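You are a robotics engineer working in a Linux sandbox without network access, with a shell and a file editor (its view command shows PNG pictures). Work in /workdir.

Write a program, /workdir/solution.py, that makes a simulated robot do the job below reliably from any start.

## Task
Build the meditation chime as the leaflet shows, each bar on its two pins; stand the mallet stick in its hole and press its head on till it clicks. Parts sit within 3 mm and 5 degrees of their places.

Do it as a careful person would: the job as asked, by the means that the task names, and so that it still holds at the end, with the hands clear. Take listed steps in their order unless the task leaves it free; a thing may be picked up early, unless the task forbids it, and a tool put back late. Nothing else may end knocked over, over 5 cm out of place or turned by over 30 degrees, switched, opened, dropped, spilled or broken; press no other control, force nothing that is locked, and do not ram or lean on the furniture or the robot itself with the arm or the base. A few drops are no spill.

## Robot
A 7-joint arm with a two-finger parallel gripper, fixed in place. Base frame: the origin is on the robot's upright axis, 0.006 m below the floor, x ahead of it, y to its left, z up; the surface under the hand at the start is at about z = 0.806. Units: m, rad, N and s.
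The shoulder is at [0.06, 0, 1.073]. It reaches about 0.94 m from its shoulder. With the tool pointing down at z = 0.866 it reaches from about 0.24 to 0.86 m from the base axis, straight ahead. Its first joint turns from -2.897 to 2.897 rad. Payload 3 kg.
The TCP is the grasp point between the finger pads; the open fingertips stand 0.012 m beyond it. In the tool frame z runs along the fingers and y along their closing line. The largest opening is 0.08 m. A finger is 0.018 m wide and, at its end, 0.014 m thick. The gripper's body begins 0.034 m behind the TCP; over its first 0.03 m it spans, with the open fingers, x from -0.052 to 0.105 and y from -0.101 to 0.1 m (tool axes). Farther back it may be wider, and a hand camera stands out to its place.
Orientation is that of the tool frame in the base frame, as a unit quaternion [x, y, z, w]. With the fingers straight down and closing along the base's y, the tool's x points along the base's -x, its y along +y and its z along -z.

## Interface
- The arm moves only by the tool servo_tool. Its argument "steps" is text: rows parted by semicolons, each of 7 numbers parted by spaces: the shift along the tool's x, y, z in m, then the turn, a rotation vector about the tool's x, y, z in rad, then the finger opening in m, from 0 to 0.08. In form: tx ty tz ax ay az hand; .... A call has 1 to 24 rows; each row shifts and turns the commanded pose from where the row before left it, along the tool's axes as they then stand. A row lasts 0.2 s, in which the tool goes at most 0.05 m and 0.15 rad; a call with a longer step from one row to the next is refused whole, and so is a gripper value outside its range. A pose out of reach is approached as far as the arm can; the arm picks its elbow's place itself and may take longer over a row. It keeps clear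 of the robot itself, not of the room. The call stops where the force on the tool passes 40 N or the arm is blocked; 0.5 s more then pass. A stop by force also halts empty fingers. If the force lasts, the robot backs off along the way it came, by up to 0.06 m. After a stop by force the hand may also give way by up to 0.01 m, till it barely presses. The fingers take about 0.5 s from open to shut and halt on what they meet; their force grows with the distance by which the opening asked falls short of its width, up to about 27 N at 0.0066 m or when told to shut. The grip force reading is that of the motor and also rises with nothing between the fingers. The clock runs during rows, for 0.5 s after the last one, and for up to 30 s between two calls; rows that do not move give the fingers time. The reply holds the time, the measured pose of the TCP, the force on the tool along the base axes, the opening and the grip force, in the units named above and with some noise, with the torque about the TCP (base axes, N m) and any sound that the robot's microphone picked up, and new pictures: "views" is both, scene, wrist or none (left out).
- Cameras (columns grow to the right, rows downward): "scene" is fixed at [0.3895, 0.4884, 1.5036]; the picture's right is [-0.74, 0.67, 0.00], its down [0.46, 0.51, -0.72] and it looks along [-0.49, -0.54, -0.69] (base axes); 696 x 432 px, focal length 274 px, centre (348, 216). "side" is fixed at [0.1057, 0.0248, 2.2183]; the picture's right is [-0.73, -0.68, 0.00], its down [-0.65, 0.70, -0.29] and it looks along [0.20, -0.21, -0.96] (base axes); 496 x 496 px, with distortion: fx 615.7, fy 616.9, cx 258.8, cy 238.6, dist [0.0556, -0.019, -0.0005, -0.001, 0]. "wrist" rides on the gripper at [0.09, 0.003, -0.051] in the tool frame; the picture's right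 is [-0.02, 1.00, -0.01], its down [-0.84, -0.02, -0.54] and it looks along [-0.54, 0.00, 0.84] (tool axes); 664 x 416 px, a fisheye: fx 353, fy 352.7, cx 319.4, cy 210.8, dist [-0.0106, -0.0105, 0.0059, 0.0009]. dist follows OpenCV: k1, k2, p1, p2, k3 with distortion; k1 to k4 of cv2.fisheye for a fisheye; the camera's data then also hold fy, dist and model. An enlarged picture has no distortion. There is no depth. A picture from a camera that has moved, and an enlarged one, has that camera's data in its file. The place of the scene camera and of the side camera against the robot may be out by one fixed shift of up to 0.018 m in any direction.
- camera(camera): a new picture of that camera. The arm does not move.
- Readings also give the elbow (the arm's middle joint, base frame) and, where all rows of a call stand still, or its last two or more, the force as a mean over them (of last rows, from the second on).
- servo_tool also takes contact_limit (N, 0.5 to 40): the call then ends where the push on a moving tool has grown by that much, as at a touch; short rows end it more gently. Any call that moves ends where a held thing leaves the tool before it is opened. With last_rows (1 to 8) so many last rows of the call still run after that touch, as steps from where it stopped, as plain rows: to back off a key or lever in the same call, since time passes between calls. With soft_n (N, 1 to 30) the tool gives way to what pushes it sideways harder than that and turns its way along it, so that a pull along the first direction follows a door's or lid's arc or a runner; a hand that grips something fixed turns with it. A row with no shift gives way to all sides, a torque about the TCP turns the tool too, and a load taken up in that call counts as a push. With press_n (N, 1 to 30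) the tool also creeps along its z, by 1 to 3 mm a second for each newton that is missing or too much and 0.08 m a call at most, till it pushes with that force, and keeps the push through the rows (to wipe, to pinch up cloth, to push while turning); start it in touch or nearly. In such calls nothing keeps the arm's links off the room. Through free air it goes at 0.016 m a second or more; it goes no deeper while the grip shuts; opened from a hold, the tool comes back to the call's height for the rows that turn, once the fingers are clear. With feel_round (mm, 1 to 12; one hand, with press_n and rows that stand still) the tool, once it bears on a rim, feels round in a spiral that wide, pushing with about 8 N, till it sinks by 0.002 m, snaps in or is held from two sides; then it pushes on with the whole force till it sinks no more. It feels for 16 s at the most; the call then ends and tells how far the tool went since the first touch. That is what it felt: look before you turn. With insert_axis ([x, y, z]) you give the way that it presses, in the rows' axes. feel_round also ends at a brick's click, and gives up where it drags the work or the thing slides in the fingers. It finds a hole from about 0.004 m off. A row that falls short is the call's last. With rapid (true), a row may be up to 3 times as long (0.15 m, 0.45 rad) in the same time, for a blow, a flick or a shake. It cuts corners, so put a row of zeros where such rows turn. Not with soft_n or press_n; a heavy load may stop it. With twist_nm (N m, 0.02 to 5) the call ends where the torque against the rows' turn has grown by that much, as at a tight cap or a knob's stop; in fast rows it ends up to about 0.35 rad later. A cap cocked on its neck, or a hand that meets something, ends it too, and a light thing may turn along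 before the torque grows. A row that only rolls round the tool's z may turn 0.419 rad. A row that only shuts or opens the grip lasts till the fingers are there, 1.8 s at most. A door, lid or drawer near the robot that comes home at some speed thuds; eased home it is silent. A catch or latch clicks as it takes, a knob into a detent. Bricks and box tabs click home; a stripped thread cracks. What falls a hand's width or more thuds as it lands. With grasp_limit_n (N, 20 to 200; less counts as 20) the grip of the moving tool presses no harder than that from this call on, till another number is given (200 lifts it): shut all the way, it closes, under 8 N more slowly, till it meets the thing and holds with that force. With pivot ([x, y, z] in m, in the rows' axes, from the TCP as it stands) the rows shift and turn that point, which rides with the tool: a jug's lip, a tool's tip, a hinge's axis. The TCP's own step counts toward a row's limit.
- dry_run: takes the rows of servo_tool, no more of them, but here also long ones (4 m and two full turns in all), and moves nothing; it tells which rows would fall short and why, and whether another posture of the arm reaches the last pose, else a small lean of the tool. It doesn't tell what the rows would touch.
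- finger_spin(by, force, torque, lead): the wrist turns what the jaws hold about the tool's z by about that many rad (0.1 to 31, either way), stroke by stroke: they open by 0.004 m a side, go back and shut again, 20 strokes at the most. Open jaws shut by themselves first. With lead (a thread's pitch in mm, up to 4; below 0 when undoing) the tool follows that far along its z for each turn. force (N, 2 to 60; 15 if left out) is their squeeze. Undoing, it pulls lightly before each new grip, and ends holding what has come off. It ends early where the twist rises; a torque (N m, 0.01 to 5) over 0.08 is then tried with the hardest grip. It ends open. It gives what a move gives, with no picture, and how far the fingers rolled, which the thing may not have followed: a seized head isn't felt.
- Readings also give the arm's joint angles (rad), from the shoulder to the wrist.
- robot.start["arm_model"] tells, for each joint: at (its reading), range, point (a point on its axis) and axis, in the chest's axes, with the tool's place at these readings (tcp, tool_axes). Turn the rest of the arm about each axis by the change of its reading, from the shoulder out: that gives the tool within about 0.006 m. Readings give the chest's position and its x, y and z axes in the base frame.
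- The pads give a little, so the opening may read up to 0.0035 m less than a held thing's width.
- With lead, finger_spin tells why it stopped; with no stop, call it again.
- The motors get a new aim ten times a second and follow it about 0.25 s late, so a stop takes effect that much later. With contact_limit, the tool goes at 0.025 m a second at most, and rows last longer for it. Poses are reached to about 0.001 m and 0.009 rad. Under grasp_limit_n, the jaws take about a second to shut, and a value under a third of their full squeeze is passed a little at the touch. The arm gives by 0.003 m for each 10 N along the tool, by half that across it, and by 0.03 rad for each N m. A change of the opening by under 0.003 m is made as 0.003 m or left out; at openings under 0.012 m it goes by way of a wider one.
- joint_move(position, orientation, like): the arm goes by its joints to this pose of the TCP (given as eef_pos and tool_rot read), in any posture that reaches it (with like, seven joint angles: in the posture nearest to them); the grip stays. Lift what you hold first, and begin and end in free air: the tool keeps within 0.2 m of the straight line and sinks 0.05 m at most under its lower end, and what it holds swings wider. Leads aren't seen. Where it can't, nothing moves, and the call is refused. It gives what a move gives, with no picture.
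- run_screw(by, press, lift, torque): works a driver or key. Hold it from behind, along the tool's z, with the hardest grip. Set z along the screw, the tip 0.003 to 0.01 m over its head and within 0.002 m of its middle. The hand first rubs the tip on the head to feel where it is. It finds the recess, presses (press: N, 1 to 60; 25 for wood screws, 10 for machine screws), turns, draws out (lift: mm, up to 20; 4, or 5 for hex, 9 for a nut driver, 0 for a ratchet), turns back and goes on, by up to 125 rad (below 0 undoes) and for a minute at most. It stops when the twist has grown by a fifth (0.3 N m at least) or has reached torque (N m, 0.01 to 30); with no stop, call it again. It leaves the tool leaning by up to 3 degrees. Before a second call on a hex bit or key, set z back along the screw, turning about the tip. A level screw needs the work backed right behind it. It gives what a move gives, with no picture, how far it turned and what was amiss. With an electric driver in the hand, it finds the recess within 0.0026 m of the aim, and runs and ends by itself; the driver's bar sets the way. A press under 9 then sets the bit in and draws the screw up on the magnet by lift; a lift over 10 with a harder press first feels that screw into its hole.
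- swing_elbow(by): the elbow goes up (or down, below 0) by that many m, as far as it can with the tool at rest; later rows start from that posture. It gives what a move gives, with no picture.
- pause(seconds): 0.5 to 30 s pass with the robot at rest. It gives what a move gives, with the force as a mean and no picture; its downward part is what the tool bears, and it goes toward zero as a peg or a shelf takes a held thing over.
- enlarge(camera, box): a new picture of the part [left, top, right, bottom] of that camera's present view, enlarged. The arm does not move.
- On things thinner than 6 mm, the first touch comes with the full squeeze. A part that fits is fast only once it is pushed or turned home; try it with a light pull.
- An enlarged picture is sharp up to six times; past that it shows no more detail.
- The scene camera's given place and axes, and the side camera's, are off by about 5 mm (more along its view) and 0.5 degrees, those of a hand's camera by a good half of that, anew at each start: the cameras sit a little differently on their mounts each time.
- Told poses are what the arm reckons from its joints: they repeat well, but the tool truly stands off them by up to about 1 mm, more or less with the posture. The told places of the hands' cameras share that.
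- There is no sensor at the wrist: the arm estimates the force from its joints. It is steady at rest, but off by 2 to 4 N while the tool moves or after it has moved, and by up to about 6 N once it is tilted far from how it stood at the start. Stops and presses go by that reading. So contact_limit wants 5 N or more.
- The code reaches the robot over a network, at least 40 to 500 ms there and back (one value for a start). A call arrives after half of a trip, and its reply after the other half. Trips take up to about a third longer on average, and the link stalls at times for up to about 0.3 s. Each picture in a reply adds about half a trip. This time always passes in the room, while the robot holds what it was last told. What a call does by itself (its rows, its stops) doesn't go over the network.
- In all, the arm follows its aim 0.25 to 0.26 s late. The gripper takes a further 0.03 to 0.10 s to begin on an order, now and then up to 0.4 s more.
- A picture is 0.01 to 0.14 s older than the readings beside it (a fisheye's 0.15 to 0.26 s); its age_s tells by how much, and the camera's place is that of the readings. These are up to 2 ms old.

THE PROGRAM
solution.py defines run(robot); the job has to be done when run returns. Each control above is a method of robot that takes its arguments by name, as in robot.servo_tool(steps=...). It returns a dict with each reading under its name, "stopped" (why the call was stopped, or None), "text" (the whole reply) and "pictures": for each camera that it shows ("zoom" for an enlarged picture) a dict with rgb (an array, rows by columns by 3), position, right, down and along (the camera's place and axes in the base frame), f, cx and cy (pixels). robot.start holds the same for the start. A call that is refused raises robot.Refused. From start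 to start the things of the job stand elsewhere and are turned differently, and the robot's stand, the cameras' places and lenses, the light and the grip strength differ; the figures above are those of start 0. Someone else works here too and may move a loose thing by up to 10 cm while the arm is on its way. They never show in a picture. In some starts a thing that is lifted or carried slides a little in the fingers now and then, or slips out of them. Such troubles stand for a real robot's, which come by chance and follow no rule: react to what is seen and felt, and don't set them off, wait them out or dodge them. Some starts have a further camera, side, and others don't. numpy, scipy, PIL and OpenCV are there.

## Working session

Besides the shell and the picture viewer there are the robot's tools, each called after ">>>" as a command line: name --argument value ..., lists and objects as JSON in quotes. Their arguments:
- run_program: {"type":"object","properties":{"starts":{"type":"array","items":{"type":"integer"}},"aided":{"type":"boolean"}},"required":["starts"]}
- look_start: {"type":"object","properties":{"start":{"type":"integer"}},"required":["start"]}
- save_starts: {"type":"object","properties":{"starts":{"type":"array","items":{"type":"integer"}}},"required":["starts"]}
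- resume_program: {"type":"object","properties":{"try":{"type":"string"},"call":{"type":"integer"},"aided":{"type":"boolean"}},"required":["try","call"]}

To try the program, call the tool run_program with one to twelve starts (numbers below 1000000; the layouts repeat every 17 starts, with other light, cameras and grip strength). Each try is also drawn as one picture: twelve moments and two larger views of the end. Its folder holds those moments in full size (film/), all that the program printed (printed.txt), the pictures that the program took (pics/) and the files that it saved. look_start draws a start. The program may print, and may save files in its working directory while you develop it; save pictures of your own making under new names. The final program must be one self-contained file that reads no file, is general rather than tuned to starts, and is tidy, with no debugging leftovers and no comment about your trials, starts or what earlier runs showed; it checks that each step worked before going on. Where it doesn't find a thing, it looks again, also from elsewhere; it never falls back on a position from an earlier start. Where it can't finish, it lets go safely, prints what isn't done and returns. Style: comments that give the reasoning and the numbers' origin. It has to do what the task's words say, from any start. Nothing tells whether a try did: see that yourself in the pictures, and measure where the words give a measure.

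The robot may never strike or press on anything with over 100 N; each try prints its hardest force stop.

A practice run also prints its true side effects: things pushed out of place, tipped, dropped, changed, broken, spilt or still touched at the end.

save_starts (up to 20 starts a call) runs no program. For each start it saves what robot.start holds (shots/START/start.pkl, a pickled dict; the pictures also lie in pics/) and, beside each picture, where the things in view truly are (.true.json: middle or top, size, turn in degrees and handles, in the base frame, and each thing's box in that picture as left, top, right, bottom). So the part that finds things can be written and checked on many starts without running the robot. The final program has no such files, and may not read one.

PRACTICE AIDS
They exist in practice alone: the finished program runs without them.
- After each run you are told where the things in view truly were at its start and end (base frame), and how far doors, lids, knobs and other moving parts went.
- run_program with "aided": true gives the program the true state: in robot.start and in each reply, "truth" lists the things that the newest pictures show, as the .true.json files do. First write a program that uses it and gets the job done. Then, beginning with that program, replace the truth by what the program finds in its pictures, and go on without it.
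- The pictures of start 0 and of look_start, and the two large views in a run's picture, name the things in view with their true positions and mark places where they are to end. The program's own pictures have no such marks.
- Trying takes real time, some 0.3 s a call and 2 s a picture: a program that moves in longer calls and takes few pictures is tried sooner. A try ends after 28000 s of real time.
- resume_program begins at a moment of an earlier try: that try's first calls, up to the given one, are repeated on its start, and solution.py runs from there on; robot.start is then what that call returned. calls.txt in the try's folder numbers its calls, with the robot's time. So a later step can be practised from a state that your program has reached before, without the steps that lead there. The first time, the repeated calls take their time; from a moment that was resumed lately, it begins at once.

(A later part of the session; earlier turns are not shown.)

```bash
cd /workdir && cat src/40_arm.py; ls runs/064*/ | head -30; grep -n "passed its limit" runs/064_start407/calls.txt | cut -c1-400; grep -n "out of reach" runs/064_start400/calls.txt | cut -c1-400
```

```text
# ---------------------------------------------------------------------------
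# The arm and its camera
# ---------------------------------------------------------------------------

def tool_pose(position, yaw, pitch=0.0):
    """Fingers down, the camera looking toward yaw; a positive pitch steepens its view."""
    return pose(position, (0, 0, yaw)) @ pose(turn=(0, np.pi + pitch, 0))


def backed(tool, distance):
    return tool @ pose((0, 0, -distance))


class Arm:
    """Turns poses in the base frame into the relative rows of servo_tool."""

    def __init__(self, robot):
        self.robot = robot
        self.heard_click = False
        self.read(robot.start)
        self.aim = self.tool
        self.opening = WIDE
        model = robot.start["arm_model"]
        self.shoulder, elbow, wrist = np.add(robot.start["chest position"], model["point"])[[1, 3, 5]]
        self.wrist, self.forearm = carry(inverse(self.tool), wrist), make_forearm()
        self.length = np.linalg.norm(elbow - self.shoulder) + np.linalg.norm(wrist - elbow)
        # The stated reach ends 7 mm short of the straight arm; as much again is the margin.
        self.reach = self.length - 14 * MM
        # With the fingers down, the last joint reads the arm's bearing less the tool's yaw.
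        # A lean adds to that reading, so 0.25 rad are kept in hand at both ends.
        self.mid_twist = -np.mean(model["range"][6])
        self.most_twist = np.ptp(model["range"][6]) / 2 - 0.25

    def read(self, reply):
        self.reply = reply
        self.tool = pose(reply["eef_pos"], Rotation.from_quat(reply["tool_rot"]).as_matrix())
        self.gap = reply["finger_gap"]
        self.force = np.array(reply["force"])  #dev
        # A push fit snaps as it goes home, and pops as it comes undone.
        heard = str(reply.get("heard"))
        self.heard_click = "pop" not in heard and (self.heard_click or "snap" in heard or "click" in heard)

    def bearing(self, point):
        return heading(point - self.shoulder)

    def to_polar(self, tool):
        """Radius, bearing, height, yaw from the wrist's mid-range, and lean off straight down."""
        place = tool[:3, 3]
        axis = np.cross(-UP, tool[:3, 2])
        lean = unit(axis) * np.arctan2(np.linalg.norm(axis), -tool[2, 2])
        yaw = heading(pose(turn=-lean)[:3, :3] @ -tool[:3, 0])
        twist = wrap(yaw - self.bearing(place) - self.mid_twist)
        return np.r_[np.linalg.norm((place - self.shoulder)[:2]), self.bearing(place), place[2], twist, lean]

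    def from_polar(self, polar):
        radius, bearing, height, twist = polar[:4]
        place = np.r_[self.shoulder[:2] + radius * np.array([np.cos(bearing), np.sin(bearing)]), height]
        return pose(place, polar[4:]) @ tool_pose((0, 0, 0), twist + bearing + self.mid_twist)

    def span(self, tool):
        """The distance from the shoulder to the wrist at a pose."""
        shoulder = carry(inverse(tool), self.shoulder)
        return np.hypot(np.linalg.norm(shoulder[:2]) - np.linalg.norm(self.wrist[:2]), shoulder[2] - self.wrist[2])

    def spare_reach(self, tool):
        """How far the arm is from straight, or from folded, at a pose; below 0 if it can't take that pose."""
        radius, _, _, twist = self.to_polar(tool)[:4]
        if radius < 0.2 or abs(twist) > self.most_twist:
            return -1.0
        span = self.span(tool)
        # The elbow is at its stop at 0.21 m; for a little less, it swings aside.
        return min(self.reach - span, span - 0.195)

    def forearm_room(self, tool, points):
        """How far the forearm stays from the points at a tool pose, less 15 mm for a leaning elbow."""
        wrist = hub = carry(tool, self.wrist * UP)
        for _ in range(2):
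            back = self.shoulder - wrist
            rise = np.sqrt(max(self.length ** 2 - back @ back, 0)) / 2
            elbow = wrist + back / 2 + rise * unit(UP - back * back[2] / (back @ back))
            # The wrist sits off the tool's axis toward the upper arm, even with hand and forearm in line.
            left = unit(np.cross(tool[:3, 2], (elbow + 2 * self.shoulder) / 3 - hub))
            wrist = hub + np.cross(left, tool[:3, 2]) * np.linalg.norm(self.wrist[:2])
        along = unit(elbow - wrist)
        at = pose(wrist, np.column_stack([np.cross(left, along), left, along]))
        return self.forearm.distance(points, at).min(initial=1) - 15 * MM

    def drawn_in(self, tool):
        """The pose, brought toward the robot if it is too far out."""
        polar = self.to_polar(tool)
        polar[0] -= np.clip(1.2 * (self.span(tool) - self.reach), 0, 0.1)
        return self.from_polar(polar)

    def between(self, start, end, step, turn):
        """Poses on the way round the robot, turning by the side that the last joint allows."""
        first, last = self.to_polar(start), self.to_polar(end)
        change = last - first
        length = np.linalg.norm(change[:3] * (1, max(first[0], last[0]), 1))
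        angle = abs(change[1] + change[3]) + np.linalg.norm(change[4:])
        count = int(max(length / step, angle / turn)) + 1
        return [self.from_polar(polar) for polar in np.linspace(first, last, count + 1)[1:]]

    def rows(self, path):
        steps = [difference(a, b) for a, b in zip([self.aim] + path, path)]
        return ";".join(" ".join(f"{x:.6f}" for x in (*step, self.opening)) for step in steps)

    def move(self, *targets, step=0.045, **options):
        """Go through the poses; False if the arm was stopped or fell short."""
        path = [self.aim]
        for target in targets:
            # A still row lets the arm, which follows 0.25 s late, catch up at each corner.
            path += self.between(path[-1], target, step, 0.14) + [target]
        for first in range(1, len(path), MAX_ROWS):
            chunk = path[first:first + MAX_ROWS]
            self.read(self.robot.servo_tool(steps=self.rows(chunk), **options))
            if self.reply["stopped"] or "out of reach" in self.reply["text"]:
                note("move ended", str(self.reply["stopped"])[:70], difference(chunk[-1], self.tool) * 1000, self.force)  #dev
                self.aim = self.got_to([self.aim] + chunk)
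                return False
            self.aim = chunk[-1]
        return True

    def got_to(self, path):
        """The arm's aim after a stop: as far along the path as the tool got, unless it left the path."""
        if "is now the measured one" in self.reply["text"]:
            return self.tool
        poses = [at for a, b in zip(path, path[1:]) for at in (a, *self.between(a, b, 0.3 * MM, 0.004))]
        gaps = [np.linalg.norm((at - self.tool) * (0.1, 0.1, 0.1, 1)) for at in poses]
        return poses[np.argmin(gaps)] if min(gaps) < 3 * MM else self.tool

    def correct_aim(self):
        """In free air poses are reached to 1 mm and 0.009 rad; beyond that the reckoned aim has drifted."""
        target, error = self.aim, difference(self.aim, self.tool)
        if np.linalg.norm(error[:3]) > 1.8 * MM or np.linalg.norm(error[3:]) > 0.012:
            note("off aim", error * 1000)  #dev
            self.aim = self.tool
            self.move(target)

    def settle(self, target):
        """Reach a nearby pose to about half of the motors' step; False if something is in the way.

        The aim keeps the correction, so a straight move from it stays on the line.
        """
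        aim = target
        for _ in range(5):
            if not self.move(aim, step=0.005, contact_limit=TOUCH):
                return False
            shift = target[:3, 3] - self.tool[:3, 3]
            turn = self.tool[:3, :3] @ difference(self.tool, target)[3:]
            shift, turn = shift * (abs(shift) > 0.55 * MM), turn * (abs(turn) > 0.0052)
            if not shift.any() and not turn.any():
                break
            aim = pose(self.aim[:3, 3] + np.clip(0.8 * shift, -MM, MM), 0.8 * turn) @ pose(turn=self.aim[:3, :3])
        note("settled", _, difference(target, self.tool) * 1000)  #dev
        return True

    def press(self, way, pushes, enough=lambda: False):
        """Push along a way with one force and lean after another, 2 s each; the aim creeps on with the tool.

        The arm gives like a spring, by 0.3 mm for each N. That makes what is asked beyond
        the 30 N of press_n, and is why a firm push is eased off before anything else is done.
        """
        def push(force, target):
            path = self.between(self.aim, target, MM, 0.04) + [target] * 9
            axis = way @ self.aim[:3, :3]
            self.read(self.robot.servo_tool(steps=self.rows(path[:10]), press_n=force, insert_axis=axis.tolist()))
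            self.aim = path[9]

        before, straight = self.tool, self.aim
        for force, lean in pushes:
            push(min(force, 30), pose(straight[:3, 3], lean) @ pose(turn=straight[:3, :3]))
            if enough():
                break
        if force > 30:
            self.read(self.robot.servo_tool(steps=self.rows([pose(way * (force - 30) * 0.3 * MM) @ self.aim] * 6)))
            note("firm", self.force)  #dev
        if force > TOUCH:
            push(LIGHT, self.aim)
        self.aim = pose((self.tool - before)[:3, 3]) @ self.aim

    def shift(self, by, **options):
        return self.move(pose(by) @ self.aim, **options)

    def grip(self, opening):
        self.opening = float(np.clip(opening, 0, WIDE))
        self.read(self.robot.servo_tool(steps=self.rows([self.aim] * 3)))

    def raise_elbow(self):
        """The elbow creeps sideways over many moves; upright it stays away from the room."""
        bearing = self.bearing(self.tool[:3, 3])
        if abs((self.reply["elbow"] - self.shoulder) @ (-np.sin(bearing), np.cos(bearing), 0)) > 0.05:
            self.read(self.robot.swing_elbow(by=0.3))

    def unwind(self):
        """Passing upright, the upper arm can leave joints 1 and 3 half a turn round, near their ends.

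        They are turned back high up, where the upper arm is upright again and the tool stays put meanwhile.
        """
        if abs(self.reply["joint angles"][2]) < 1.7:
            return
        _, bearing, height, twist = self.to_polar(self.aim)[:4]
        above = self.from_polar(np.r_[0.55, bearing, self.shoulder[2] + 0.17, twist, 0, 0, 0])
        if self.move(self.drawn_in(raised(self.aim, above[2, 3] - height)), above):
            like = [bearing, 0, 0, self.reply["joint angles"][3], 0, self.reply["joint angles"][5], -twist - self.mid_twist]
            turn = Rotation.from_matrix(above[:3, :3]).as_quat()
            self.read(self.robot.joint_move(position=above[:3, 3].tolist(), orientation=turn.tolist(), like=like))
            note("unwound", np.array(self.reply["joint angles"]))  #dev


class Camera:
    """The hand camera."""

    def __init__(self, arm):
        self.arm = arm
        self.lens = arm.robot.start["pictures"]["wrist"]
        self.size = np.array(np.shape(self.lens["rgb"])[1::-1])
        self.mount = inverse(arm.tool) @ told_pose(self.lens)
        self.mount_error = np.eye(4)

    def enlarge(self, box):
        reply = self.arm.robot.enlarge(camera="wrist", box=[int(edge) for edge in box])
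        return View(reply["pictures"]["zoom"], self.mount_error, make_hand(self.arm.gap, self.arm.tool))

    def wide_view(self):
        return self.enlarge((0, 0, *self.size))

    def view(self, point=None, share=1.0):
        """A square round a point, or round the middle; its side is a share of the picture's height."""
        side, middle = int(self.size[1] * share), self.size / 2
        if point is not None:
            ray = unit(carry(inverse(self.arm.tool @ self.mount), point))
            middle = unit(ray[:2]) * np.arccos(ray[2]) * self.lens["f"] + (self.lens["cx"], self.lens["cy"])
        corner = np.int32(np.clip(middle - side / 2, 0, self.size - side))
        return self.enlarge((*corner, *(corner + side)))

    def stance(self, point, height, yaw, pitch):
        """The tool pose from which the camera, that high above a point, looks at it."""
        tool = tool_pose((0, 0, 0), yaw, pitch)
        camera = tool @ self.mount
        return pose(point - carry(camera, (0, 0, -height / camera[2, 2]))) @ tool


runs/064_start400/:
calls.pkl
calls.txt
film
film.png
log.txt
pics
printed.txt
solution.py

runs/064_start401/:
calls.pkl
calls.txt
film
film.png
log.txt
pics
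printed.txt
solution.py

runs/064_start402/:
calls.pkl
calls.txt
film
film.png
log.txt
pics
printed.txt
solution.py
```

```bash
cd /workdir && head -30 runs/064_start407/log.txt | cut -c1-220; echo; sed -n 1,32p runs/064_start407/calls.txt | cut -c1-200; echo; head -14 runs/064_start400/log.txt | cut -c1-220
```

```text
c0 p0 t0 travel at 330.00
c3 p1 t5 travel at 330.00
c5 p2 t7 base 0.38 0.99
c5 p2 t7 agree 1 size 1067.47 level 800.00 mount [0.0 -0.0 0.0 0.0 -0.0 -0.0] base [494.4 142.7 838.4]
c5 p2 t7 travel at 321.20
c7 p3 t11 calibration view 0.98
c7 p3 t11 agree 2 size 1048.02 level 806.80 mount [0.1 -2.4 -0.8 0.5 -2.7 1.4] base [489.5 139.8 844.5]
c8 p3 t13 travel at 279.82
c10 p4 t17 calibration view 0.88
c10 p4 t17 agree 3 size 1049.69 level 808.76 mount [1.0 -0.7 -3.1 1.6 -3.2 1.6] base [489.7 140.7 846.5]
c10 p4 t17 travel at 277.85
c12 p5 t23 calibration view 0.93
c12 p5 t23 agree 4 size 1051.63 level 809.24 mount [0.9 -0.0 -4.4 2.8 -3.0 2.3] base [489.6 140.8 847.1]
c12 p5 t23 travel at 293.05
c14 p6 t26 calibration view 0.89
c14 p6 t26 agree 5 size 1049.37 level 809.28 mount [0.5 0.4 -3.8 3.8 -2.2 2.1] base [489.6 140.7 847.1]
c14 p6 t26 travel at 293.01
c16 p7 t31 calibration view 0.91
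c16 p7 t31 agree 6 size 1049.29 level 809.39 mount [0.6 0.6 -3.8 4.3 -2.3 1.9] base [489.7 140.7 847.2]
c16 p7 t31 travel at 249.86
c18 p8 t36 calibration view 0.91
c18 p8 t36 agree 7 size 1049.64 level 809.42 mount [0.2 0.5 -3.9 4.2 -1.6 1.8] base [489.6 140.6 847.2]
c18 p8 t36 travel at 289.40
c20 p9 t39 calibration view 0.93
c20 p9 t39 agree 8 size 1049.59 level 809.42 mount [0.2 0.7 -3.9 4.6 -1.4 1.7] base [489.6 140.6 847.2]
c20 p9 t39 travel at 289.40
c22 p10 t44 calibration view 0.95
c22 p10 t44 agree 9 size 1049.52 level 809.37 mount [0.1 0.6 -3.8 4.5 -1.3 1.6] base [489.6 140.6 847.2]
c22 p10 t44 travel at 233.53
c25 p10 t56   > servo_tool stopped in row 13: the force on the tool passed its limit at 40 N (the readings are from after the stop); the commanded pose is now the measured one {} [-0.4, 0.3, 5.7] 0.00

1 2.9 s servo_tool
2 3.1 s enlarge
3 4.9 s swing_elbow
4 7.3 s servo_tool
5 7.6 s enlarge
6 11.4 s servo_tool
7 11.7 s enlarge
8 13.3 s swing_elbow
9 17.3 s servo_tool
10 17.6 s enlarge
11 22.6 s servo_tool
12 22.8 s enlarge
13 26.3 s servo_tool
14 26.6 s enlarge
15 30.7 s servo_tool
16 31.0 s enlarge
17 35.8 s servo_tool
18 36.0 s enlarge
19 38.7 s servo_tool
20 38.9 s enlarge
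21 43.8 s servo_tool
22 44.0 s enlarge
23 50.4 s servo_tool
24 52.3 s servo_tool
25 55.6 s servo_tool
26 58.4 s servo_tool
27 59.6 s servo_tool
28 63.8 s servo_tool
29 64.0 s enlarge
30 65.5 s servo_tool
31 65.8 s enlarge
32 67.3 s servo_tool

c0 p0 t0 travel at 330.00
c2 p1 t2 travel at 330.00
c4 p2 t5 base 0.52 0.92
c4 p2 t5 agree 1 size 956.31 level 800.00 mount [-0.0 -0.0 0.0 -0.4 0.2 0.1] base [377.2 104.5 834.4]
c4 p2 t5 travel at 327.72
c6 p3 t9 calibration view 0.96
c6 p3 t9 agree 2 size 960.52 level 798.43 mount [0.9 -3.9 -1.8 -1.8 -1.3 -1.4] base [374.3 103.9 833.0]
c7 p3 t11 travel at 284.21
c9 p4 t15 calibration view 0.89
c9 p4 t15 agree 3 size 970.73 level 801.38 mount [2.2 -2.0 -8.5 -2.1 -1.4 -2.2] base [374.6 105.4 836.3]
c9 p4 t15 travel at 281.26
c11 p5 t20 calibration view 0.87
c11 p5 t20 agree 4 size 967.78 level 800.53 mount [1.5 -3.4 -6.6 -4.5 0.2 -1.9] base [374.7 105.5 835.4]
c11 p5 t20 travel at 296.57
```

```bash
cd /workdir && cat src/50_bench.py
```

```text
# ---------------------------------------------------------------------------
# What lies where, and how the hand gets about without touching it
# ---------------------------------------------------------------------------

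class Failure(Exception):
    """The job can't go on as it is."""


class Setback(Failure):
    """A step didn't work out, but may at another try."""


class Blocked(Setback):
    """The hand didn't get where it was going."""


# How far a pose may be off before a fit: three shifts in mm, three turns in mrad.
ON_ITS_PINS = (0.7, 0.7, 0.3, 3, 3, 10)
ON_THE_LEVEL = (5, 5, 1, 2, 2, 30)
AS_IT_LAY = (5, 5, 4, 20, 20, 50)
FROM_AFAR = (10, 10, 8, 40, 40, 100)
ANYHOW = (15, 15, 15, 300, 300, 100)

# A right fit has 0.8 to 1 of its outline on edges, less in shade; a wrong one about 0.4.
SEEN = 0.6


class Bench:
    def __init__(self, robot):
        self.arm = Arm(robot)
        self.camera = Camera(self.arm)
        self.base = make_base()
        self.bridges = [make_bridge(), make_bridge()]
        self.bars = [make_bar(number, colour) for number, colour in enumerate(BAR_PAINTS)]
        self.stick, self.head = make_stick(), make_head()
        self.parts = [self.base, *self.bridges, *self.bars, self.stick, self.head]
        self.built = [self.base]
        self.held, self.in_hand = None, None            # the part in the fingers, and its pose there
        self.lost_at = collections.defaultdict(list)    # where parts went missing
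        self.snags = []                                 # tool poses that turned out to be blocked
        self.bump_height = 0.0                          # the highest that the hand has met something unmapped
        self.mm = MM                                    # one model millimetre at this kit's size
        self.level = BENCH_GUESS
        self.clutter = np.zeros((0, 3))                 # points on tall things that aren't parts
        self.boards = np.zeros((0, 3))                  # points on the boards and rails

    def others(self, *parts):
        return [part for part in self.parts if part.pose is not None and part not in parts]

    # -- getting about --

    def obstacles(self, *without):
        return np.vstack([self.clutter] + [part.skin() for part in self.others(*without)])

    def room(self, tools, points):
        """The least distance of the forearm, the hand and its load from the points and the bench, at these poses."""
        hand = make_hand(WIDE, np.eye(4))
        movers = [(hand, hand.pose)] + [(self.held, self.in_hand)] * (self.held is not None)
        placed = [(part, tool @ offset) for tool in tools for part, offset in movers]
        return min(*(part.distance(points, at).min(initial=1) for part, at in placed),
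                   *(carry(at, part.corners)[:, 2].min() - self.level for part, at in placed),
                   *(self.arm.forearm_room(tool, points) for tool in tools))

    def snagged(self, tool):
        """How often a pose like this one, within some 2 cm and 0.3 rad, has been blocked."""
        return sum(np.exp(-np.sum((difference(snag, tool) * (50, 50, 50, 3, 3, 1)) ** 2)) for snag in self.snags)

    def move(self, *targets, **options):
        """Move the arm and keep track of its load; False if it was stopped."""
        arrived = self.arm.move(*targets, **options)
        self.track_load()
        return arrived

    def track_load(self):
        if self.held:
            self.held.pose = self.arm.tool @ self.in_hand
            # The thinnest part is 8 mm thick, and the opening reads 3.5 mm short at most.
            if self.arm.gap < 3.5 * MM:
                lost, self.held = self.held, None
                self.lose(lost)
                raise Setback(f"the {lost.name} slipped out of the fingers")

    def travel(self, target):
        """Go up, across and down, no higher than it takes to clear everything by 15 mm."""
        self.arm.raise_elbow()
        self.arm.unwind()
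        ends, points = (self.arm.aim, target), self.obstacles(self.held)
        for height in max(self.bump_height + 0.05, *(end[2, 3] for end in ends)) + np.arange(0, 0.25, 0.025):
            way = [self.arm.drawn_in(raised(end, height - end[2, 3])) for end in ends]
            if self.room(self.arm.between(*way, 0.02, 0.15), points) > 15 * MM:
                break
        note("travel at", (height - self.level) * 1000)  #dev
        # A fast arm strikes hard, so the way down is felt from where there is less room than that,
        # and all the way with the head, under which the stick might hang.
        down = self.arm.between(way[1], target, 0.015, 0.15)
        roomy = itertools.takewhile(lambda tool: self.room([tool], points) > 15 * MM, down)
        clear = [] if self.held is self.head else list(roomy)
        arrived = self.move(*way, *clear[-1:])
        if not arrived and self.arm.reply["stopped"]:
            self.bump_height = max(self.bump_height, self.arm.tool[2, 3])
        if arrived and len(clear) < len(down):
            note("felt down", len(down) - len(clear))  #dev
            arrived = self.move(target, step=0.005, contact_limit=TOUCH)
        if not arrived:
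            self.snags.append(target)
            raise Blocked("the arm was stopped on its way")
        self.arm.correct_aim()

    def stand_over(self, point, height, turn=0.0, pitch=0.25):
        """Aim the camera at a point, as nearly from the given side and slant as there is room."""
        points = self.obstacles(self.held)
        options = itertools.product((0, 0.06, 0.12), (turn, turn / 2, 0), (0, 0.15, 0.3, 0.45, 0.6))
        tools = (self.camera.stance(point, height + higher, self.arm.bearing(point) + yaw, pitch - slant)
                 for higher, yaw, slant in options)
        free = (tool for tool in tools
                if self.arm.spare_reach(tool) > 0.025 and self.snagged(tool) < 0.1 and self.room([tool], points) > 20 * MM)
        for tool in itertools.islice(free, 2):
            with contextlib.suppress(Blocked):
                self.travel(tool)
                return True
        return False

    def three_views(self):
        """Views from here, from 5 cm aside and from 5 cm farther in or out."""
        polar = self.arm.to_polar(self.arm.aim)
        views = [self.camera.view()]
        for change in ((0, 0.05 / polar[0]), (np.copysign(0.05, 0.3 - polar[0]), 0)):
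            place = self.arm.from_polar(polar + np.pad(change, (0, 5)))[:3, 3]
            self.move(pose(place, self.arm.aim[:3, :3]))
            views.append(self.camera.view())
        return views

    def views_round(self, part):
        """Close views from two sides, which fix its height and tilt as one can't; the head's socket wants three."""
        share = 1.0 if part.turns else 0.6 if part is self.head else 0.75
        turns = (3.0, 0.9, -0.9, 0, 2.0) if part is self.head else (0.9, -0.9, 0, 2.0, 3.0)
        views = (self.camera.view(part.middle, share) for turn in turns
                 if self.stand_over(part.middle, 0.19, turn, -0.15) and self.in_sight(part))
        return list(itertools.islice(views, 2 + (part is self.head)))

    def in_sight(self, part):
        eye = (self.arm.tool @ self.camera.mount)[:3, 3]
        sight, clutter = unit(eye - part.middle), self.clutter - part.middle
        barring = (np.linalg.norm(np.cross(clutter, sight), axis=1) < 20 * MM) & (clutter @ sight > 0)
        return barring.sum() < 5 and not self.base.hides(part.middle[None], eye)[0]

    # -- the base, the kit's size and the camera's mount --

    def resize(self, factor):
        self.mm *= factor
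        for part in self.parts:
            part.resize(self.mm / MM)

    def sight_base(self, view, middle, half):
        """Find the base in one view. A kit of another size looks nearer or farther there."""
        starts = [pose((found[:3, 3] - view.eye) * farther) @ found
                  for _, found in search(self.base, view, middle, half, cell=4 * MM)
                  for farther in (0, -0.04, 0.04, -0.08)]
        if self.base.pose is None:
            self.base.pose = starts.pop(0)
        return fit([self.base], [view], (20, 20, 30, 15, 15, 60), reach=8, starts=starts)

    def find_base(self):
        """Look round from the start's height, which is clear of everything on the bench."""
        height = max(self.arm.tool[2, 3], self.level + 0.33)
        for bearing in (0.2, -0.5, 0.9, -1.2, 1.6, -1.9):
            self.travel(self.arm.from_polar(np.r_[0.38, bearing, height, -self.arm.mid_twist, 0, 0, 0]))
            middle = np.r_[self.arm.tool[:2, 3], self.level + BASE_HEIGHT * self.mm]
            for _, found in search(self.base, self.camera.wide_view(), middle, 0.55, cell=4 * MM, count=1):
                if self.stand_over(found[:3, 3], 0.36):
                    view = self.camera.view()
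                    seen = self.sight_base(view, found[:3, 3], 0.3)
                    note("base", _, seen)  #dev
                    if seen > 0.7:
                        return view
                    self.base.pose = None
        raise Setback("the base wasn't found")

    def calibrate(self):
        """Find the base's pose, its size and the mount error that agree with views from all sides."""
        sightings = [(self.find_base(), self.base.pose)]
        self.agree(sightings)
        # Only views that are aimed past the base tell a larger kit from a camera that sits farther forward.
        for turn, pitch, height, past in ((-1.6, -0.1, 0.24, 0), (-1.5, 0.45, 0.33, 0.11), (-0.5, 0.55, 0.3, 0),
                                          (0, 0.25, 0.33, 0.16), (0.3, -0.15, 0.23, 0), (1.5, 0.45, 0.3, 0),
                                          (1.6, 0.3, 0.33, 0.11), (3.0, 0.0, 0.25, 0)):
            known = self.base.pose
            if self.stand_over(known[:3, 3] + past * self.behind(), height, turn, pitch):
                view = self.camera.view()
                seen = self.sight_base(view, known[:3, 3], 0.26)
                note("calibration view", seen)  #dev
                if seen > 0.78:
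                    sightings.append((view, self.base.pose))
            self.base.pose = known
            self.agree(sightings)
        if len(sightings) < 3:
            raise Setback("the base couldn't be measured")
        self.touch_base()

    def touch_base(self):
        """The views tell least how far up the fingers the camera sits; a touch on the base tells that."""
        spot = carry(self.base.pose, (0, 40 * self.mm, 0))
        touch = backed(tool_pose(spot, self.arm.bearing(spot)), FINGERTIP)
        self.arm.opening = 0
        self.travel(raised(touch, 0.015))
        if not self.move(raised(touch, -6 * MM), step=CREEP, contact_limit=TOUCH):
            note("touch base", (self.arm.tool - touch)[:3, 3] * 1000, self.arm.force)  #dev
            self.arm.press(-UP, [(LIGHT, STRAIGHT)])
            error = np.clip(self.arm.tool[2, 3] - touch[2, 3], -3 * MM, 3 * MM)
            note("touch base", error * 1000, self.arm.force)  #dev
            camera = self.camera
            camera.mount_error = pose(-error * camera.mount[2, :3]) @ camera.mount_error
            self.base.pose, self.level = raised(self.base.pose, error), self.level + error
        self.move(raised(touch, 0.03))
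        note("after press", difference(self.arm.aim, self.arm.tool) * 1000)  #dev
        self.arm.opening = WIDE

    def agree(self, sightings):
        start = levelled(self.base.pose, self.base.place[2])
        corners = self.base.solids[0][:4] * 0.8

        def misfit(x):
            base, size, mount_error = start @ pose(x[:3], (0, 0, x[3])), 1 + x[4], pose(x[5:8], x[8:])
            # The mount is good to 3 mm and 5 mrad, the guessed height to 10 mm, a view to 0.3 mm.
            errors = [x[5:8] / (3 * MM), x[8:] / 0.005,
                      [(base[2, 3] - BASE_HEIGHT * self.mm * size - BENCH_GUESS) / (10 * MM)]]
            for view, seen_at in sightings:
                seen = carry(inverse(view.pose) @ seen_at, corners)
                reckoned = carry(inverse(view.told @ mount_error) @ base, corners * size)
                errors.append(np.cross(unit(seen), reckoned).ravel() / (0.3 * MM * size))
            return np.concatenate(errors)

        x = least_squares(misfit, np.zeros(11), x_scale=MM, loss="soft_l1", f_scale=2).x
        self.base.pose = start @ pose(x[:3], (0, 0, x[3]))
        self.camera.mount_error = pose(x[5:8], x[8:])
        self.resize(1 + x[4])
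        # A sighting of the resized base lies as much farther along its line of sight.
        sightings[:] = [(view, pose((at[:3, 3] - view.eye) * x[4]) @ at) for view, at in sightings]
        self.level = self.base.place[2] - BASE_HEIGHT * self.mm
        note("agree", len(sightings), "size", self.mm * 1e6, "level", self.level * 1000, "mount", x[5:] * 1000, "base", self.base.place * 1000)  #dev

    def fit_chime(self, views, **options):
        """Fit the base and all that is built on it. It starts level each time, so errors don't add up."""
        place_parts(self.built, levelled(self.base.pose, self.level + BASE_HEIGHT * self.mm))
        return fit(self.built, views, ON_THE_LEVEL, self.others(*self.built), **options)

    def seek_base(self):
        """Find the base again after it has been moved, with all that is built on it."""
        known = self.base.pose
        for turn in (0, 1.5, -1.5):
            if self.stand_over(known[:3, 3], 0.36, turn):
                view = self.camera.view()
                # Bars hide most of the base, but then tell its place themselves, but for a half turn.
                starts = [found @ spin @ inverse(landmark.pose) @ known for landmark in reversed(self.built[:5])
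                          for _, found in search(landmark, view, landmark.place, 0.3, cell=3 * MM, count=2)
                          for spin in spins(2)]
                if self.fit_chime([view], reach=8, starts=starts) > 0.7:
                    return
                place_parts(self.built, known)
        raise Setback("the base wasn't found")

    # -- the loose parts --

    def behind(self):
        """The direction across the base, away from the robot and the bench's front edge."""
        across = self.base.pose[:3, 1]
        return across * np.sign((self.base.place - self.arm.shoulder) @ across)

    def stations(self):
        """Places to look at: the parts are laid out up to 0.45 m beside the base and 0.3 m behind it."""
        return [carry(self.base.pose, (x, 0, -BASE_HEIGHT * self.mm)) + y * self.behind()
                for x, y in ((0.33, 0.0), (0.2, 0.17), (-0.05, 0.19), (-0.3, 0.2), (-0.33, -0.02))]

    def survey(self):
        self.calibrate()
        looks = [(station, self.three_views()) for station in self.stations() if self.stand_over(station, 0.36)]
        self.match_paints(looks)
        for part in (*self.bars, *self.bridges, self.stick, self.head):
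            self.spot(part, looks)
        self.map_clutter(looks)
        self.map_boards(looks)

    def match_paints(self, looks):
        """A colour cast can shift red, orange and yellow by half the step between them, so they are matched as a set."""
        warm = {bar: bar.paint for bar in self.bars[:3]}

        def repaint(shift):
            for bar, (hue, play, saturation) in warm.items():
                bar.paint = (hue + shift, play, saturation)

        def score(shift):
            repaint(shift)
            return sum(max((match[0] for match in self.matches(bar, looks)), default=0) for bar in warm)

        repaint(max(both_ways(6, 12), key=score))
        note("paints", self.bars[0].paint[0] - 3)  #dev

    def map_boards(self, looks):
        loads = self.others(self.base, self.stick, self.head)
        cloud = np.vstack([board_points(views[0], station + UP * BOARD_HEIGHT * self.mm, 0.28, self.base, loads)
                           for station, views in looks])
        # Set 3 mm low, the points don't count against fingertips that stop just over them.
        self.boards = cloud[np.unique((cloud / (4 * MM)).round(), axis=0, return_index=True)[1]] - UP * 3 * MM

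    def map_clutter(self, looks):
        clouds = [self.clutter]
        for station, (first, *partners) in looks:
            one, other = (stereo_points(first, partner, station, 0.32) for partner in partners)
            # Wood grain makes false points along one baseline, but not the same along both.
            if len(one) and len(other):
                clouds.append(one[cKDTree(other).query(one)[0] < 4 * MM])
        cloud = np.unique((np.vstack(clouds) / (4 * MM)).round(), axis=0) * 4 * MM
        cloud = cloud[cloud[:, 2] > self.level + 12 * MM]
        for part in self.others():
            cloud = cloud[part.distance(cloud) > 20 * MM]
        # A surface has some 25 points within 12 mm of each; stray points have few.
        cloud = cloud[cKDTree(cloud).query(cloud, 12)[0][:, -1] < 12 * MM]
        # Low points are told from the bench too poorly, but for those at the foot of something tall.
        self.clutter = cloud[cKDTree(cloud[cloud[:, 2] > self.level + 30 * MM]).query(cloud)[0] < 25 * MM]

    def rests(self, part, fallen):
        """The heights over the bench and the attitudes at which to search for a part's origin."""
        floors = [RAIL_HEIGHT if part in self.bars else BOARD_HEIGHT if part in self.bridges else BOARD_HEIGHT / 2]
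        attitudes = [np.eye(4)]
        if fallen:
            floors = [BOARD_HEIGHT / 2, RAIL_HEIGHT, BASE_HEIGHT, BASE_HEIGHT + BRIDGE_HEIGHT + BAR_THICKNESS]
            attitudes += [pose(turn=(np.pi / 2, 0, 0))] * (part is not self.head)
        return [(floor * self.mm - carry(lying, part.corners)[:, 2].min(), lying)
                for floor, lying in itertools.product(floors, attitudes)]

    def leanings(self, part):
        """Poses from which to fit a part that may lean on something."""
        if part is self.head:
            return []
        if part is self.stick and part.pose[2, 2] > 0.9:
            foot = -UP * STICK_LENGTH * self.mm
            return [part.pose @ pose(foot, 0.02 * spin[:3, 0]) @ pose(-foot) for spin in spins(4)]
        length = np.eye(3)[part.extent.argmax()]
        across = unit(np.cross(part.pose[2, :3], length))
        return [part.turned(pitch * across) @ inverse(part.pose) @ part.turned(roll * length)
                for pitch in both_ways(0.22, 0.45) for roll in both_ways(*[0.5] * bool(part.turns))][1:]

    def lose(self, part):
        self.lost_at[part].append(part.middle)
        part.pose = None

    def seek(self, part):
        """Look for a lost part round where it was last, then all over the bench, then from other sides."""
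        self.arm.opening = WIDE
        last = (self.lost_at[part] or [self.base.place])[-1]
        places = sorted((last, self.base.place, *self.stations()), key=lambda place: np.linalg.norm(place - last))
        for turn, place in itertools.product((0, 1.6, -1.6), places):
            station = np.r_[place[:2], self.level]
            if not self.stand_over(station, 0.3, turn):
                continue
            views = self.three_views()
            # Whatever moved this part may have moved its neighbours.
            moved = [other for other in self.others(*self.built) if np.linalg.norm(other.middle - station) < 0.15
                     and support([other], views, self.others(other), if_hidden=1.0) < 0.4]
            for other in moved:
                self.lose(other)
            for sought in (*moved, part):
                if sought is self.stick or not self.spot(sought, [(station, views)], least=1.25):
                    self.spot(sought, [(station, views)], fallen=True)
            if part.pose is not None:
                return self.map_clutter([(station, views)])
        raise Failure(f"the {part.name} wasn't found")

    def matches(self, part, looks, fallen=False):
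        for station, views in looks:
            if part is self.stick:
                found = [search_stick(views, station + UP * 6 * MM, 0.24, self.mm, upright) for upright in {True, not fallen}]
            else:
                found = [search(part, views[0], station + UP * height, 0.28, lying, count=3 if part.turns else 8)
                         for height, lying in self.rests(part, fallen)]
            yield from ((score, at, views) for score, at in itertools.chain(*found))

    def spot(self, part, looks, fallen=False, least=1.0):
        """Set the part's pose to its best match in the looks; False if none is good enough.

        Support and half the score add up to 1.1 to 1.4 for the right thing, to 0.9 for look-alikes.
        """
        others, best = self.others(part), None
        matches = [match for match in self.matches(part, looks, fallen)
                   if all(other.distance(carry(match[1], [part.centre]))[0] > 0 for other in others)]
        for score, part.pose, views in sorted(matches, key=lambda match: -match[0])[:8 if fallen else 5]:
            if fallen:
                seen = self.refit(part, views, ANYHOW, reach=8, starts=self.leanings(part))
            else:
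                seen = self.refit(part, views, FROM_AFAR)
            note("   ", part.name, score, seen, carry(inverse(self.base.pose), part.middle) * 1000, part.pose[2, :3] * 10)  #dev
            # A match counts for less each time that a closer look doesn't bear it out.
            seen -= 0.1 * sum(np.linalg.norm(place - part.middle) < 15 * MM for place in self.lost_at[part][1:])
            if seen + score / 2 > least:
                least, best = seen + score / 2, part.pose
                if seen > 0.95:
                    break
        part.pose = best
        note("spotted", part.name, least, best is not None and truth_error(part))  #dev
        return best is not None

    def can_be(self, part):
        """A part fits its picture in the leaflet, or the edges of other parts, only if it is sunk into something."""
        core = (part.skin() + part.middle) / 2
        sunk = (np.mean(other.distance(core) < 0) > 0.2 for other in self.others(part, self.stick))
        return part.bottom > self.level - 6 * MM and not any(sunk)

    def refit(self, part, views, slack=AS_IT_LAY, **options):
        before = part.pose  #dev
        if part is self.head:
            slack = (*slack[:3], 0.1, 0.1, 0.1)    # a ball's outline doesn't show its turns
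        seen = fit([part], views, slack, self.others(part), possible=self.can_be, **options)
        if part in self.bars and part.pose[2, 2] < 0:
            part.pose = part.turned((np.pi, 0, 0))  # its two faces are alike
        note("refit", part.name, seen, difference(before, part.pose) * 1000, truth_error(part))  #dev
        return seen
```

```bash
cd /workdir && cat src/60_grasp.py
```

```text
# ---------------------------------------------------------------------------
# Choosing a grasp. Costs are in points: 1 is about 4 mm off a bar's middle or 2 degrees
# of lean, 12 is a likely touch. The grasps of a part come cheapest first.
# ---------------------------------------------------------------------------

Grasp = collections.namedtuple("Grasp", "cost hold width opening")  # hold: the tool in the part's frame
Slide = collections.namedtuple("Slide", "touch way")                # the tool on the part, and its shift
HOPELESS = 60       # the cost of being some 3 mm inside something
MOST_LEAN = 1.15    # rad; with the hand leaning farther, the wrist's joints come near their ends


def closeness(gap, wanted):
    return 12 * (max(0, 1 - gap / wanted) + max(0, -gap))


def by_fingertips(tip, yaw, pitch=0.0):
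    """The tool pose with the middle between the fingertips at a point."""
    return backed(tool_pose(tip, yaw, pitch), FINGERTIP)


def fingertips(opening, thickness=14.3):
    """The outer corners of the fingertips in the tool frame."""
    return plate(-9, 9, -opening / 2 / MM - thickness, opening / 2 / MM + thickness, 12) * MM


def withdrawn(tool, height):
    """The way out of a grasp: along the fingers for the first 2 cm, then straight up."""
    return raised(backed(tool, min(height, 0.02) / max(-tool[2, 2], 0.65)), max(height - 0.02, 0))


def off_the_floor(hold, opening, part, floor=None):
    """The hold, raised till the fingertips just clear what the part lies on."""
    lowest = carry(part.pose @ hold, fingertips(opening))[:, 2].min()
    return pose(part.pose[2, :3] * max(0, (floor or part.bottom) + 0.7 * MM - lowest)) @ hold


def is_placeable(part, hold):
    """Whether a part can be seated as it is held; gripped low, too little of the stick shows to tell its tilt."""
    square = abs(hold[1, 1]) > np.cos(0.25) if part.turns else hold[2, 3] > -60 * MM
    return square and -hold[2, 2] > np.cos(MOST_LEAN)


def beam_grasps(part, depth):
    """Across a bar or a bridge, best at the middle, where its weight doesn't turn it."""
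    slope = np.arctan2(part.pose[2, 1], part.pose[2, 2])
    quarters = round(slope / (np.pi / 2))
    length, width, height = part.extent[[0, 2, 1] if quarters % 2 else [0, 1, 2]]
    body = pose(part.centre, (-quarters * np.pi / 2, 0, 0))
    # The pads turn a part square only from a small roll; one that leans is also tried level.
    rolls = np.array([0, 1, -1, 2, -2]) * min(height / width, 1) / 6.5
    level = quarters * np.pi / 2 - slope
    rolls = np.r_[rolls, level + rolls[:3]] if abs(level) > rolls.max() else rolls
    # The spare opening, and how far off the middle: a finger may have to pass close to one side.
    plays = ((14, 0), (8, 0), (5, 0), (10, 3), (10, -3), (10, 4), (10, -4))
    options = itertools.product(both_ways(0.125, 0.25, 0.4), (0, np.pi), both_ways(0.15, 0.3, 0.5, 0.75), rolls, plays)
    costed = [(abs(along) * length / MM / 4 + 30 * abs(pitch) + 45 * abs(roll) + 12 / (play / 2 - abs(aside)),
               along, yaw, pitch, roll, play, aside) for along, yaw, pitch, roll, (play, aside) in options]
    for cost, along, yaw, pitch, roll, play, aside in sorted(costed):
        opening = width + play * MM + abs(roll) * depth
        tip = (along * length, aside * MM, height / 2 - depth - abs(roll) * width / 2)
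        hold = off_the_floor(body @ pose(turn=(roll, 0, 0)) @ by_fingertips(tip, yaw, pitch), opening, part)
        bite = height / 2 - carry(inverse(body) @ hold, fingertips(width, 0))[:, 2]
        if min(bite[:2].max(), bite[2:].max()) > depth / 2:
            yield Grasp(cost, hold, width, opening)


def bar_grasps(bar, mm):
    """Held deeper, a bar would be off its pins when the fingers stop over its neighbour."""
    return beam_grasps(bar, 7.3 * mm)


def point_grasps(part, point, width, yaws, plays, floor=None):
    """With a point of the part where the pads' grooves cross, 8 mm from their tips.

    The hand stays nearly level along its closing line and leans by 0.9 rad at most.
    """
    options = itertools.product(yaws, np.arange(-31, 32) * 0.1, plays)
    costed = [(30 * abs(pitch) + 8 / (play / 2 - abs(aside)) + abs(aside) / 2, yaw, pitch, play, aside)
              for yaw, pitch, (play, aside) in options]
    for cost, yaw, pitch, play, aside in sorted(costed):
        hold = by_fingertips(point, yaw, pitch) @ pose((0, aside * MM, 8 * MM))
        _, across, down = part.pose[2, :3] @ hold[:3, :3]
        if abs(across) < 0.15 and -down > np.cos(0.91):
            yield Grasp(cost, off_the_floor(hold, width + play * MM, part, floor), width, width + play * MM)


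def round_about(part, count):
    """Yaws in a round part's frame, beginning with the one that is level however the part is tipped."""
    return heading(part.pose[2, :2]) + np.linspace(0, 2 * np.pi, count, endpoint=False)


def stick_grasps(stick, mm):
    """Best by the top end, which then shows above the pads and still ends 20 mm short of the palm."""
    grasps, plays = [], ((30, 0), (12, 0), (12, 4), (12, -4))
    for down, radius in ((18, SHAFT_RADIUS), (45, SHAFT_RADIUS), (75, SHAFT_RADIUS), (120, SLEEVE_RADIUS)):
        point = -UP * down * MM
        # Lying, it offers so little to hold that the tips are aimed 2 mm too low, to be stopped by touch.
        floor = carry(stick.pose, point)[2] - (radius + 2 + 12 * abs(stick.pose[2, 2])) * MM
        for grasp in point_grasps(stick, point, 2 * radius * mm, round_about(stick, 12), plays, floor):
            # Outside the pads' groove it creeps round. If it has to be laid down and taken anew, any angle will do.
            cost = grasp.cost + 8 * (-grasp.hold[2, 2] < 0.999) if is_placeable(stick, grasp.hold) else 53
            grasps.append(grasp._replace(cost=cost + down / 10))
    return sorted(grasps, key=lambda grasp: grasp.cost)


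def or_else(grasps, surcharge, makeshifts):
    makeshifts = (grasp._replace(cost=grasp.cost + surcharge) for grasp in makeshifts)
    return heapq.merge(grasps, makeshifts, key=lambda grasp: grasp.cost)


def bridge_grasps(bridge, mm):
    """The two middle pins offer a hold in a narrow gap, and only about their line can the hand right a bridge."""
    by_pins = point_grasps(bridge, UP * 14 * mm, (PITCH + 3.8) * mm, (np.pi / 2, -np.pi / 2), [(10, 0)])
    deep, shallow = beam_grasps(bridge, 15 * mm), beam_grasps(bridge, 9 * mm)
    if bridge.pose[2, 2] > 0.7:
        return or_else(or_else(deep, 25, shallow), HOPELESS, by_pins)
    return or_else(by_pins, HOPELESS, shallow)


def head_grasps(head, mm):
    """Across the socket's axis. In a tight corner the hand stands off centre, and the nearer finger slides it over."""
    def across(ball, plays):
        return point_grasps(ball, (0, 0, 0), 2 * HEAD_RADIUS * mm, round_about(ball, 48), plays, head.bottom)

    close = [(16, 0)] + [(8 + 2 * abs(aside), aside) for aside in both_ways(2, 4)]
    grasps = or_else(across(head, close), HOPELESS, across(head, [(28, 10), (28, -10), (48, 20), (48, -20)]))
    if head.pose[2, 2] > 0.99:
        return grasps
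    # A tipped head that can't be righted where it lies is first moved as it is.
    upright = copy.copy(head)
    upright.pose = pose(head.place)
    turn = inverse(head.pose) @ upright.pose
    as_it_is = (grasp._replace(hold=turn @ grasp.hold) for grasp in across(upright, close))
    return or_else(grasps, HOPELESS + 30 * np.arccos(turn[2, 2]), as_it_is)


class Planner:
    """Weighs tool poses by the room for the hand there and by the arm's reach."""

    def __init__(self, bench, part):
        self.bench, self.arm, self.part = bench, bench.arm, part
        self.skins = np.vstack([bench.boards] + [other.skin() for other in bench.others(part)])
        self.own_skin = carry(inverse(part.pose), part.skin())
        self.coarse = np.vstack([self.skins, bench.clutter])[::5]
        self.body = make_hand(0, None, fingers=False)
        self.fingers = functools.lru_cache(None)(lambda opening: make_hand(opening, None, body=False))

    def strain(self, tool):
        """The cost of a nearly straight arm, which is inexact, of a far turn, and of a pose like a blocked one."""
        spare = self.arm.spare_reach(tool)
        turn = self.arm.to_polar(tool)[3] - self.arm.to_polar(self.arm.aim)[3]
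        return np.inf if spare < 0 else max(0, 30 - spare / MM) / 2 + abs(turn) / 4 + 12 * self.bench.snagged(tool)

    def cost(self, tool, opening, limit=np.inf):
        """The strain, and the cost of coming close to things on the way in; counted only up to a limit."""
        cost = self.strain(tool)
        # The bench is known to 2 mm, but unmapped things up to 25 mm high may lie on it.
        lowest = carry(tool, self.body.corners)[:, 2].min()
        cost += np.maximum(0, np.array([25, 2]) - (lowest - self.bench.level) / MM) @ (0.4, 10)
        if cost >= limit:
            return cost
        apart = abs(self.skins[:, 0] - tool[0, 3]), abs(self.skins[:, 1] - tool[1, 3])
        tall = self.skins[(np.maximum(*apart) < 0.17) & (self.skins[:, 2] > lowest - 0.01)]
        close, clutter = self.skins[np.maximum(*apart) < 0.06], self.bench.clutter
        # Modelled parts are known to 1 or 2 mm. The clutter's points scatter by 5 mm, so several
        # have to agree, and they leave out blank patches, so they count double.
        for piece, points, wanted in ((self.fingers(opening), close, 2), (self.body, tall, 6),
                                      (self.body, clutter, 24), (self.fingers(opening), clutter, 10)):
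            if cost < limit and len(points):
                gaps = np.min([piece.distance(points, withdrawn(tool, up)) for up in (0, 0.02, 0.06)], axis=0)
                gap = (np.sort(gaps)[:8].mean() if points is clutter else gaps.min()) / MM
                cost += closeness(gap, wanted) * (2 if points is clutter else 1)
        return cost if cost >= limit else cost + closeness(self.arm.forearm_room(tool, self.coarse) / MM, 15)

    def rubbing(self, at):
        """The cost of the part itself running into things at a pose."""
        return 4 * max(0, -self.part.distance(np.vstack([self.skins, self.bench.clutter]), at).min() / MM)

    def best_grasp(self, at, grasps, least):
        best = None
        for grasp in itertools.takewhile(lambda grasp: grasp.cost < least, grasps):
            tool = at @ grasp.hold
            cost = grasp.cost + self.cost(tool, grasp.opening, least - grasp.cost)
            if cost < least:
                cost += closeness(self.body.distance(self.own_skin, grasp.hold).min() / MM, 3)
                # The last look before the grasp shouldn't be barred by the chime.
                eye = (withdrawn(tool, 0.03) @ self.bench.camera.mount)[:3, 3]
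                cost += 6 * any(other.hides(carry(at, [self.part.centre]), eye)[0] for other in self.bench.built)
            if cost < least:
                least, best = cost, grasp
        return least, best

    def best_slide(self, way, least):
        """How to set the shut fingertips on the part to draw it along that way."""
        part, best = self.part, None
        steps = [pose(way * share) for share in np.linspace(0, 1, int(np.linalg.norm(way) / 0.03) + 2)]
        rubbing = max(self.rubbing(step @ part.pose) for step in steps) - self.rubbing(part.pose)
        # Turned a quarter, the tips wouldn't fit between a bridge's pins.
        yaws = np.arange(0, 6, np.pi / 2 if part in self.bench.bars else np.pi) + heading(part.pose[:3, 0])
        for pitch, aside, yaw in itertools.product(both_ways(0.3), both_ways(4), yaws):
            touch = by_fingertips(part.top + part.pose[:3, 1] * (1, 1, 0) * aside * MM, yaw, pitch)
            cost = rubbing + 20 * abs(pitch) + abs(aside) / 4
            if cost < least and cost + self.cost(touch, 0, least - cost) < least:
                cost += max(self.cost(step @ touch, 0, least - cost) for step in steps)
                if cost < least:
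                    least, best = cost, Slide(touch, way)
        return least, best

    def plan(self, grasps):
        """The cheapest grasp, and the slide that has to make room for it first, if any."""
        part, slide = self.part, None
        grasps, spares = itertools.tee(grasps)
        least, best = self.best_grasp(part.pose, grasps, np.inf)
        # A ball would roll, the stick fall, and a part with a peg through it take the base along.
        slides = part.turns and self.rubbing(part.pose) < 10
        plain = [grasp for grasp in itertools.takewhile(lambda grasp: grasp.cost < min(least, 30), spares)
                 if np.isclose(grasp.opening - grasp.width, 14 * MM)]
        shifts = itertools.product(both_ways(25, 50, 75, 100, 130), both_ways(6, 10, 15, 25, 40))
        for effort, along, aside in sorted((6 + abs(along) / 6 + abs(aside) / 4, along, aside) for along, aside in shifts)[1:]:
            way = carry(pose(turn=(0, 0, heading(part.pose[:3, 0]))), (along * MM, aside * MM, 0))
            # The bench ends not far in front of the base.
            if slides and effort < least and way @ self.bench.behind() > -30 * MM:
                cost, grasp = self.best_grasp(pose(way) @ part.pose, plain, least - effort)
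                extra, found = self.best_slide(way, least - effort - cost) if grasp else (0, None)
                if found:
                    least, best, slide = effort + cost + extra, grasp, found
        if best is None:
            raise Setback(f"the {part.name} is out of reach")
        note("plan", least, best.cost, best.hold[:3, 3] * 1000, best.hold[:3, 2] * 57.3, self.arm.to_polar(part.pose @ best.hold)[3] * 57.3, best.opening * 1000, *(("DRAG", slide.way @ part.pose[:3, :3] * 1000) if slide else ()))  #dev
        return best, slide
```

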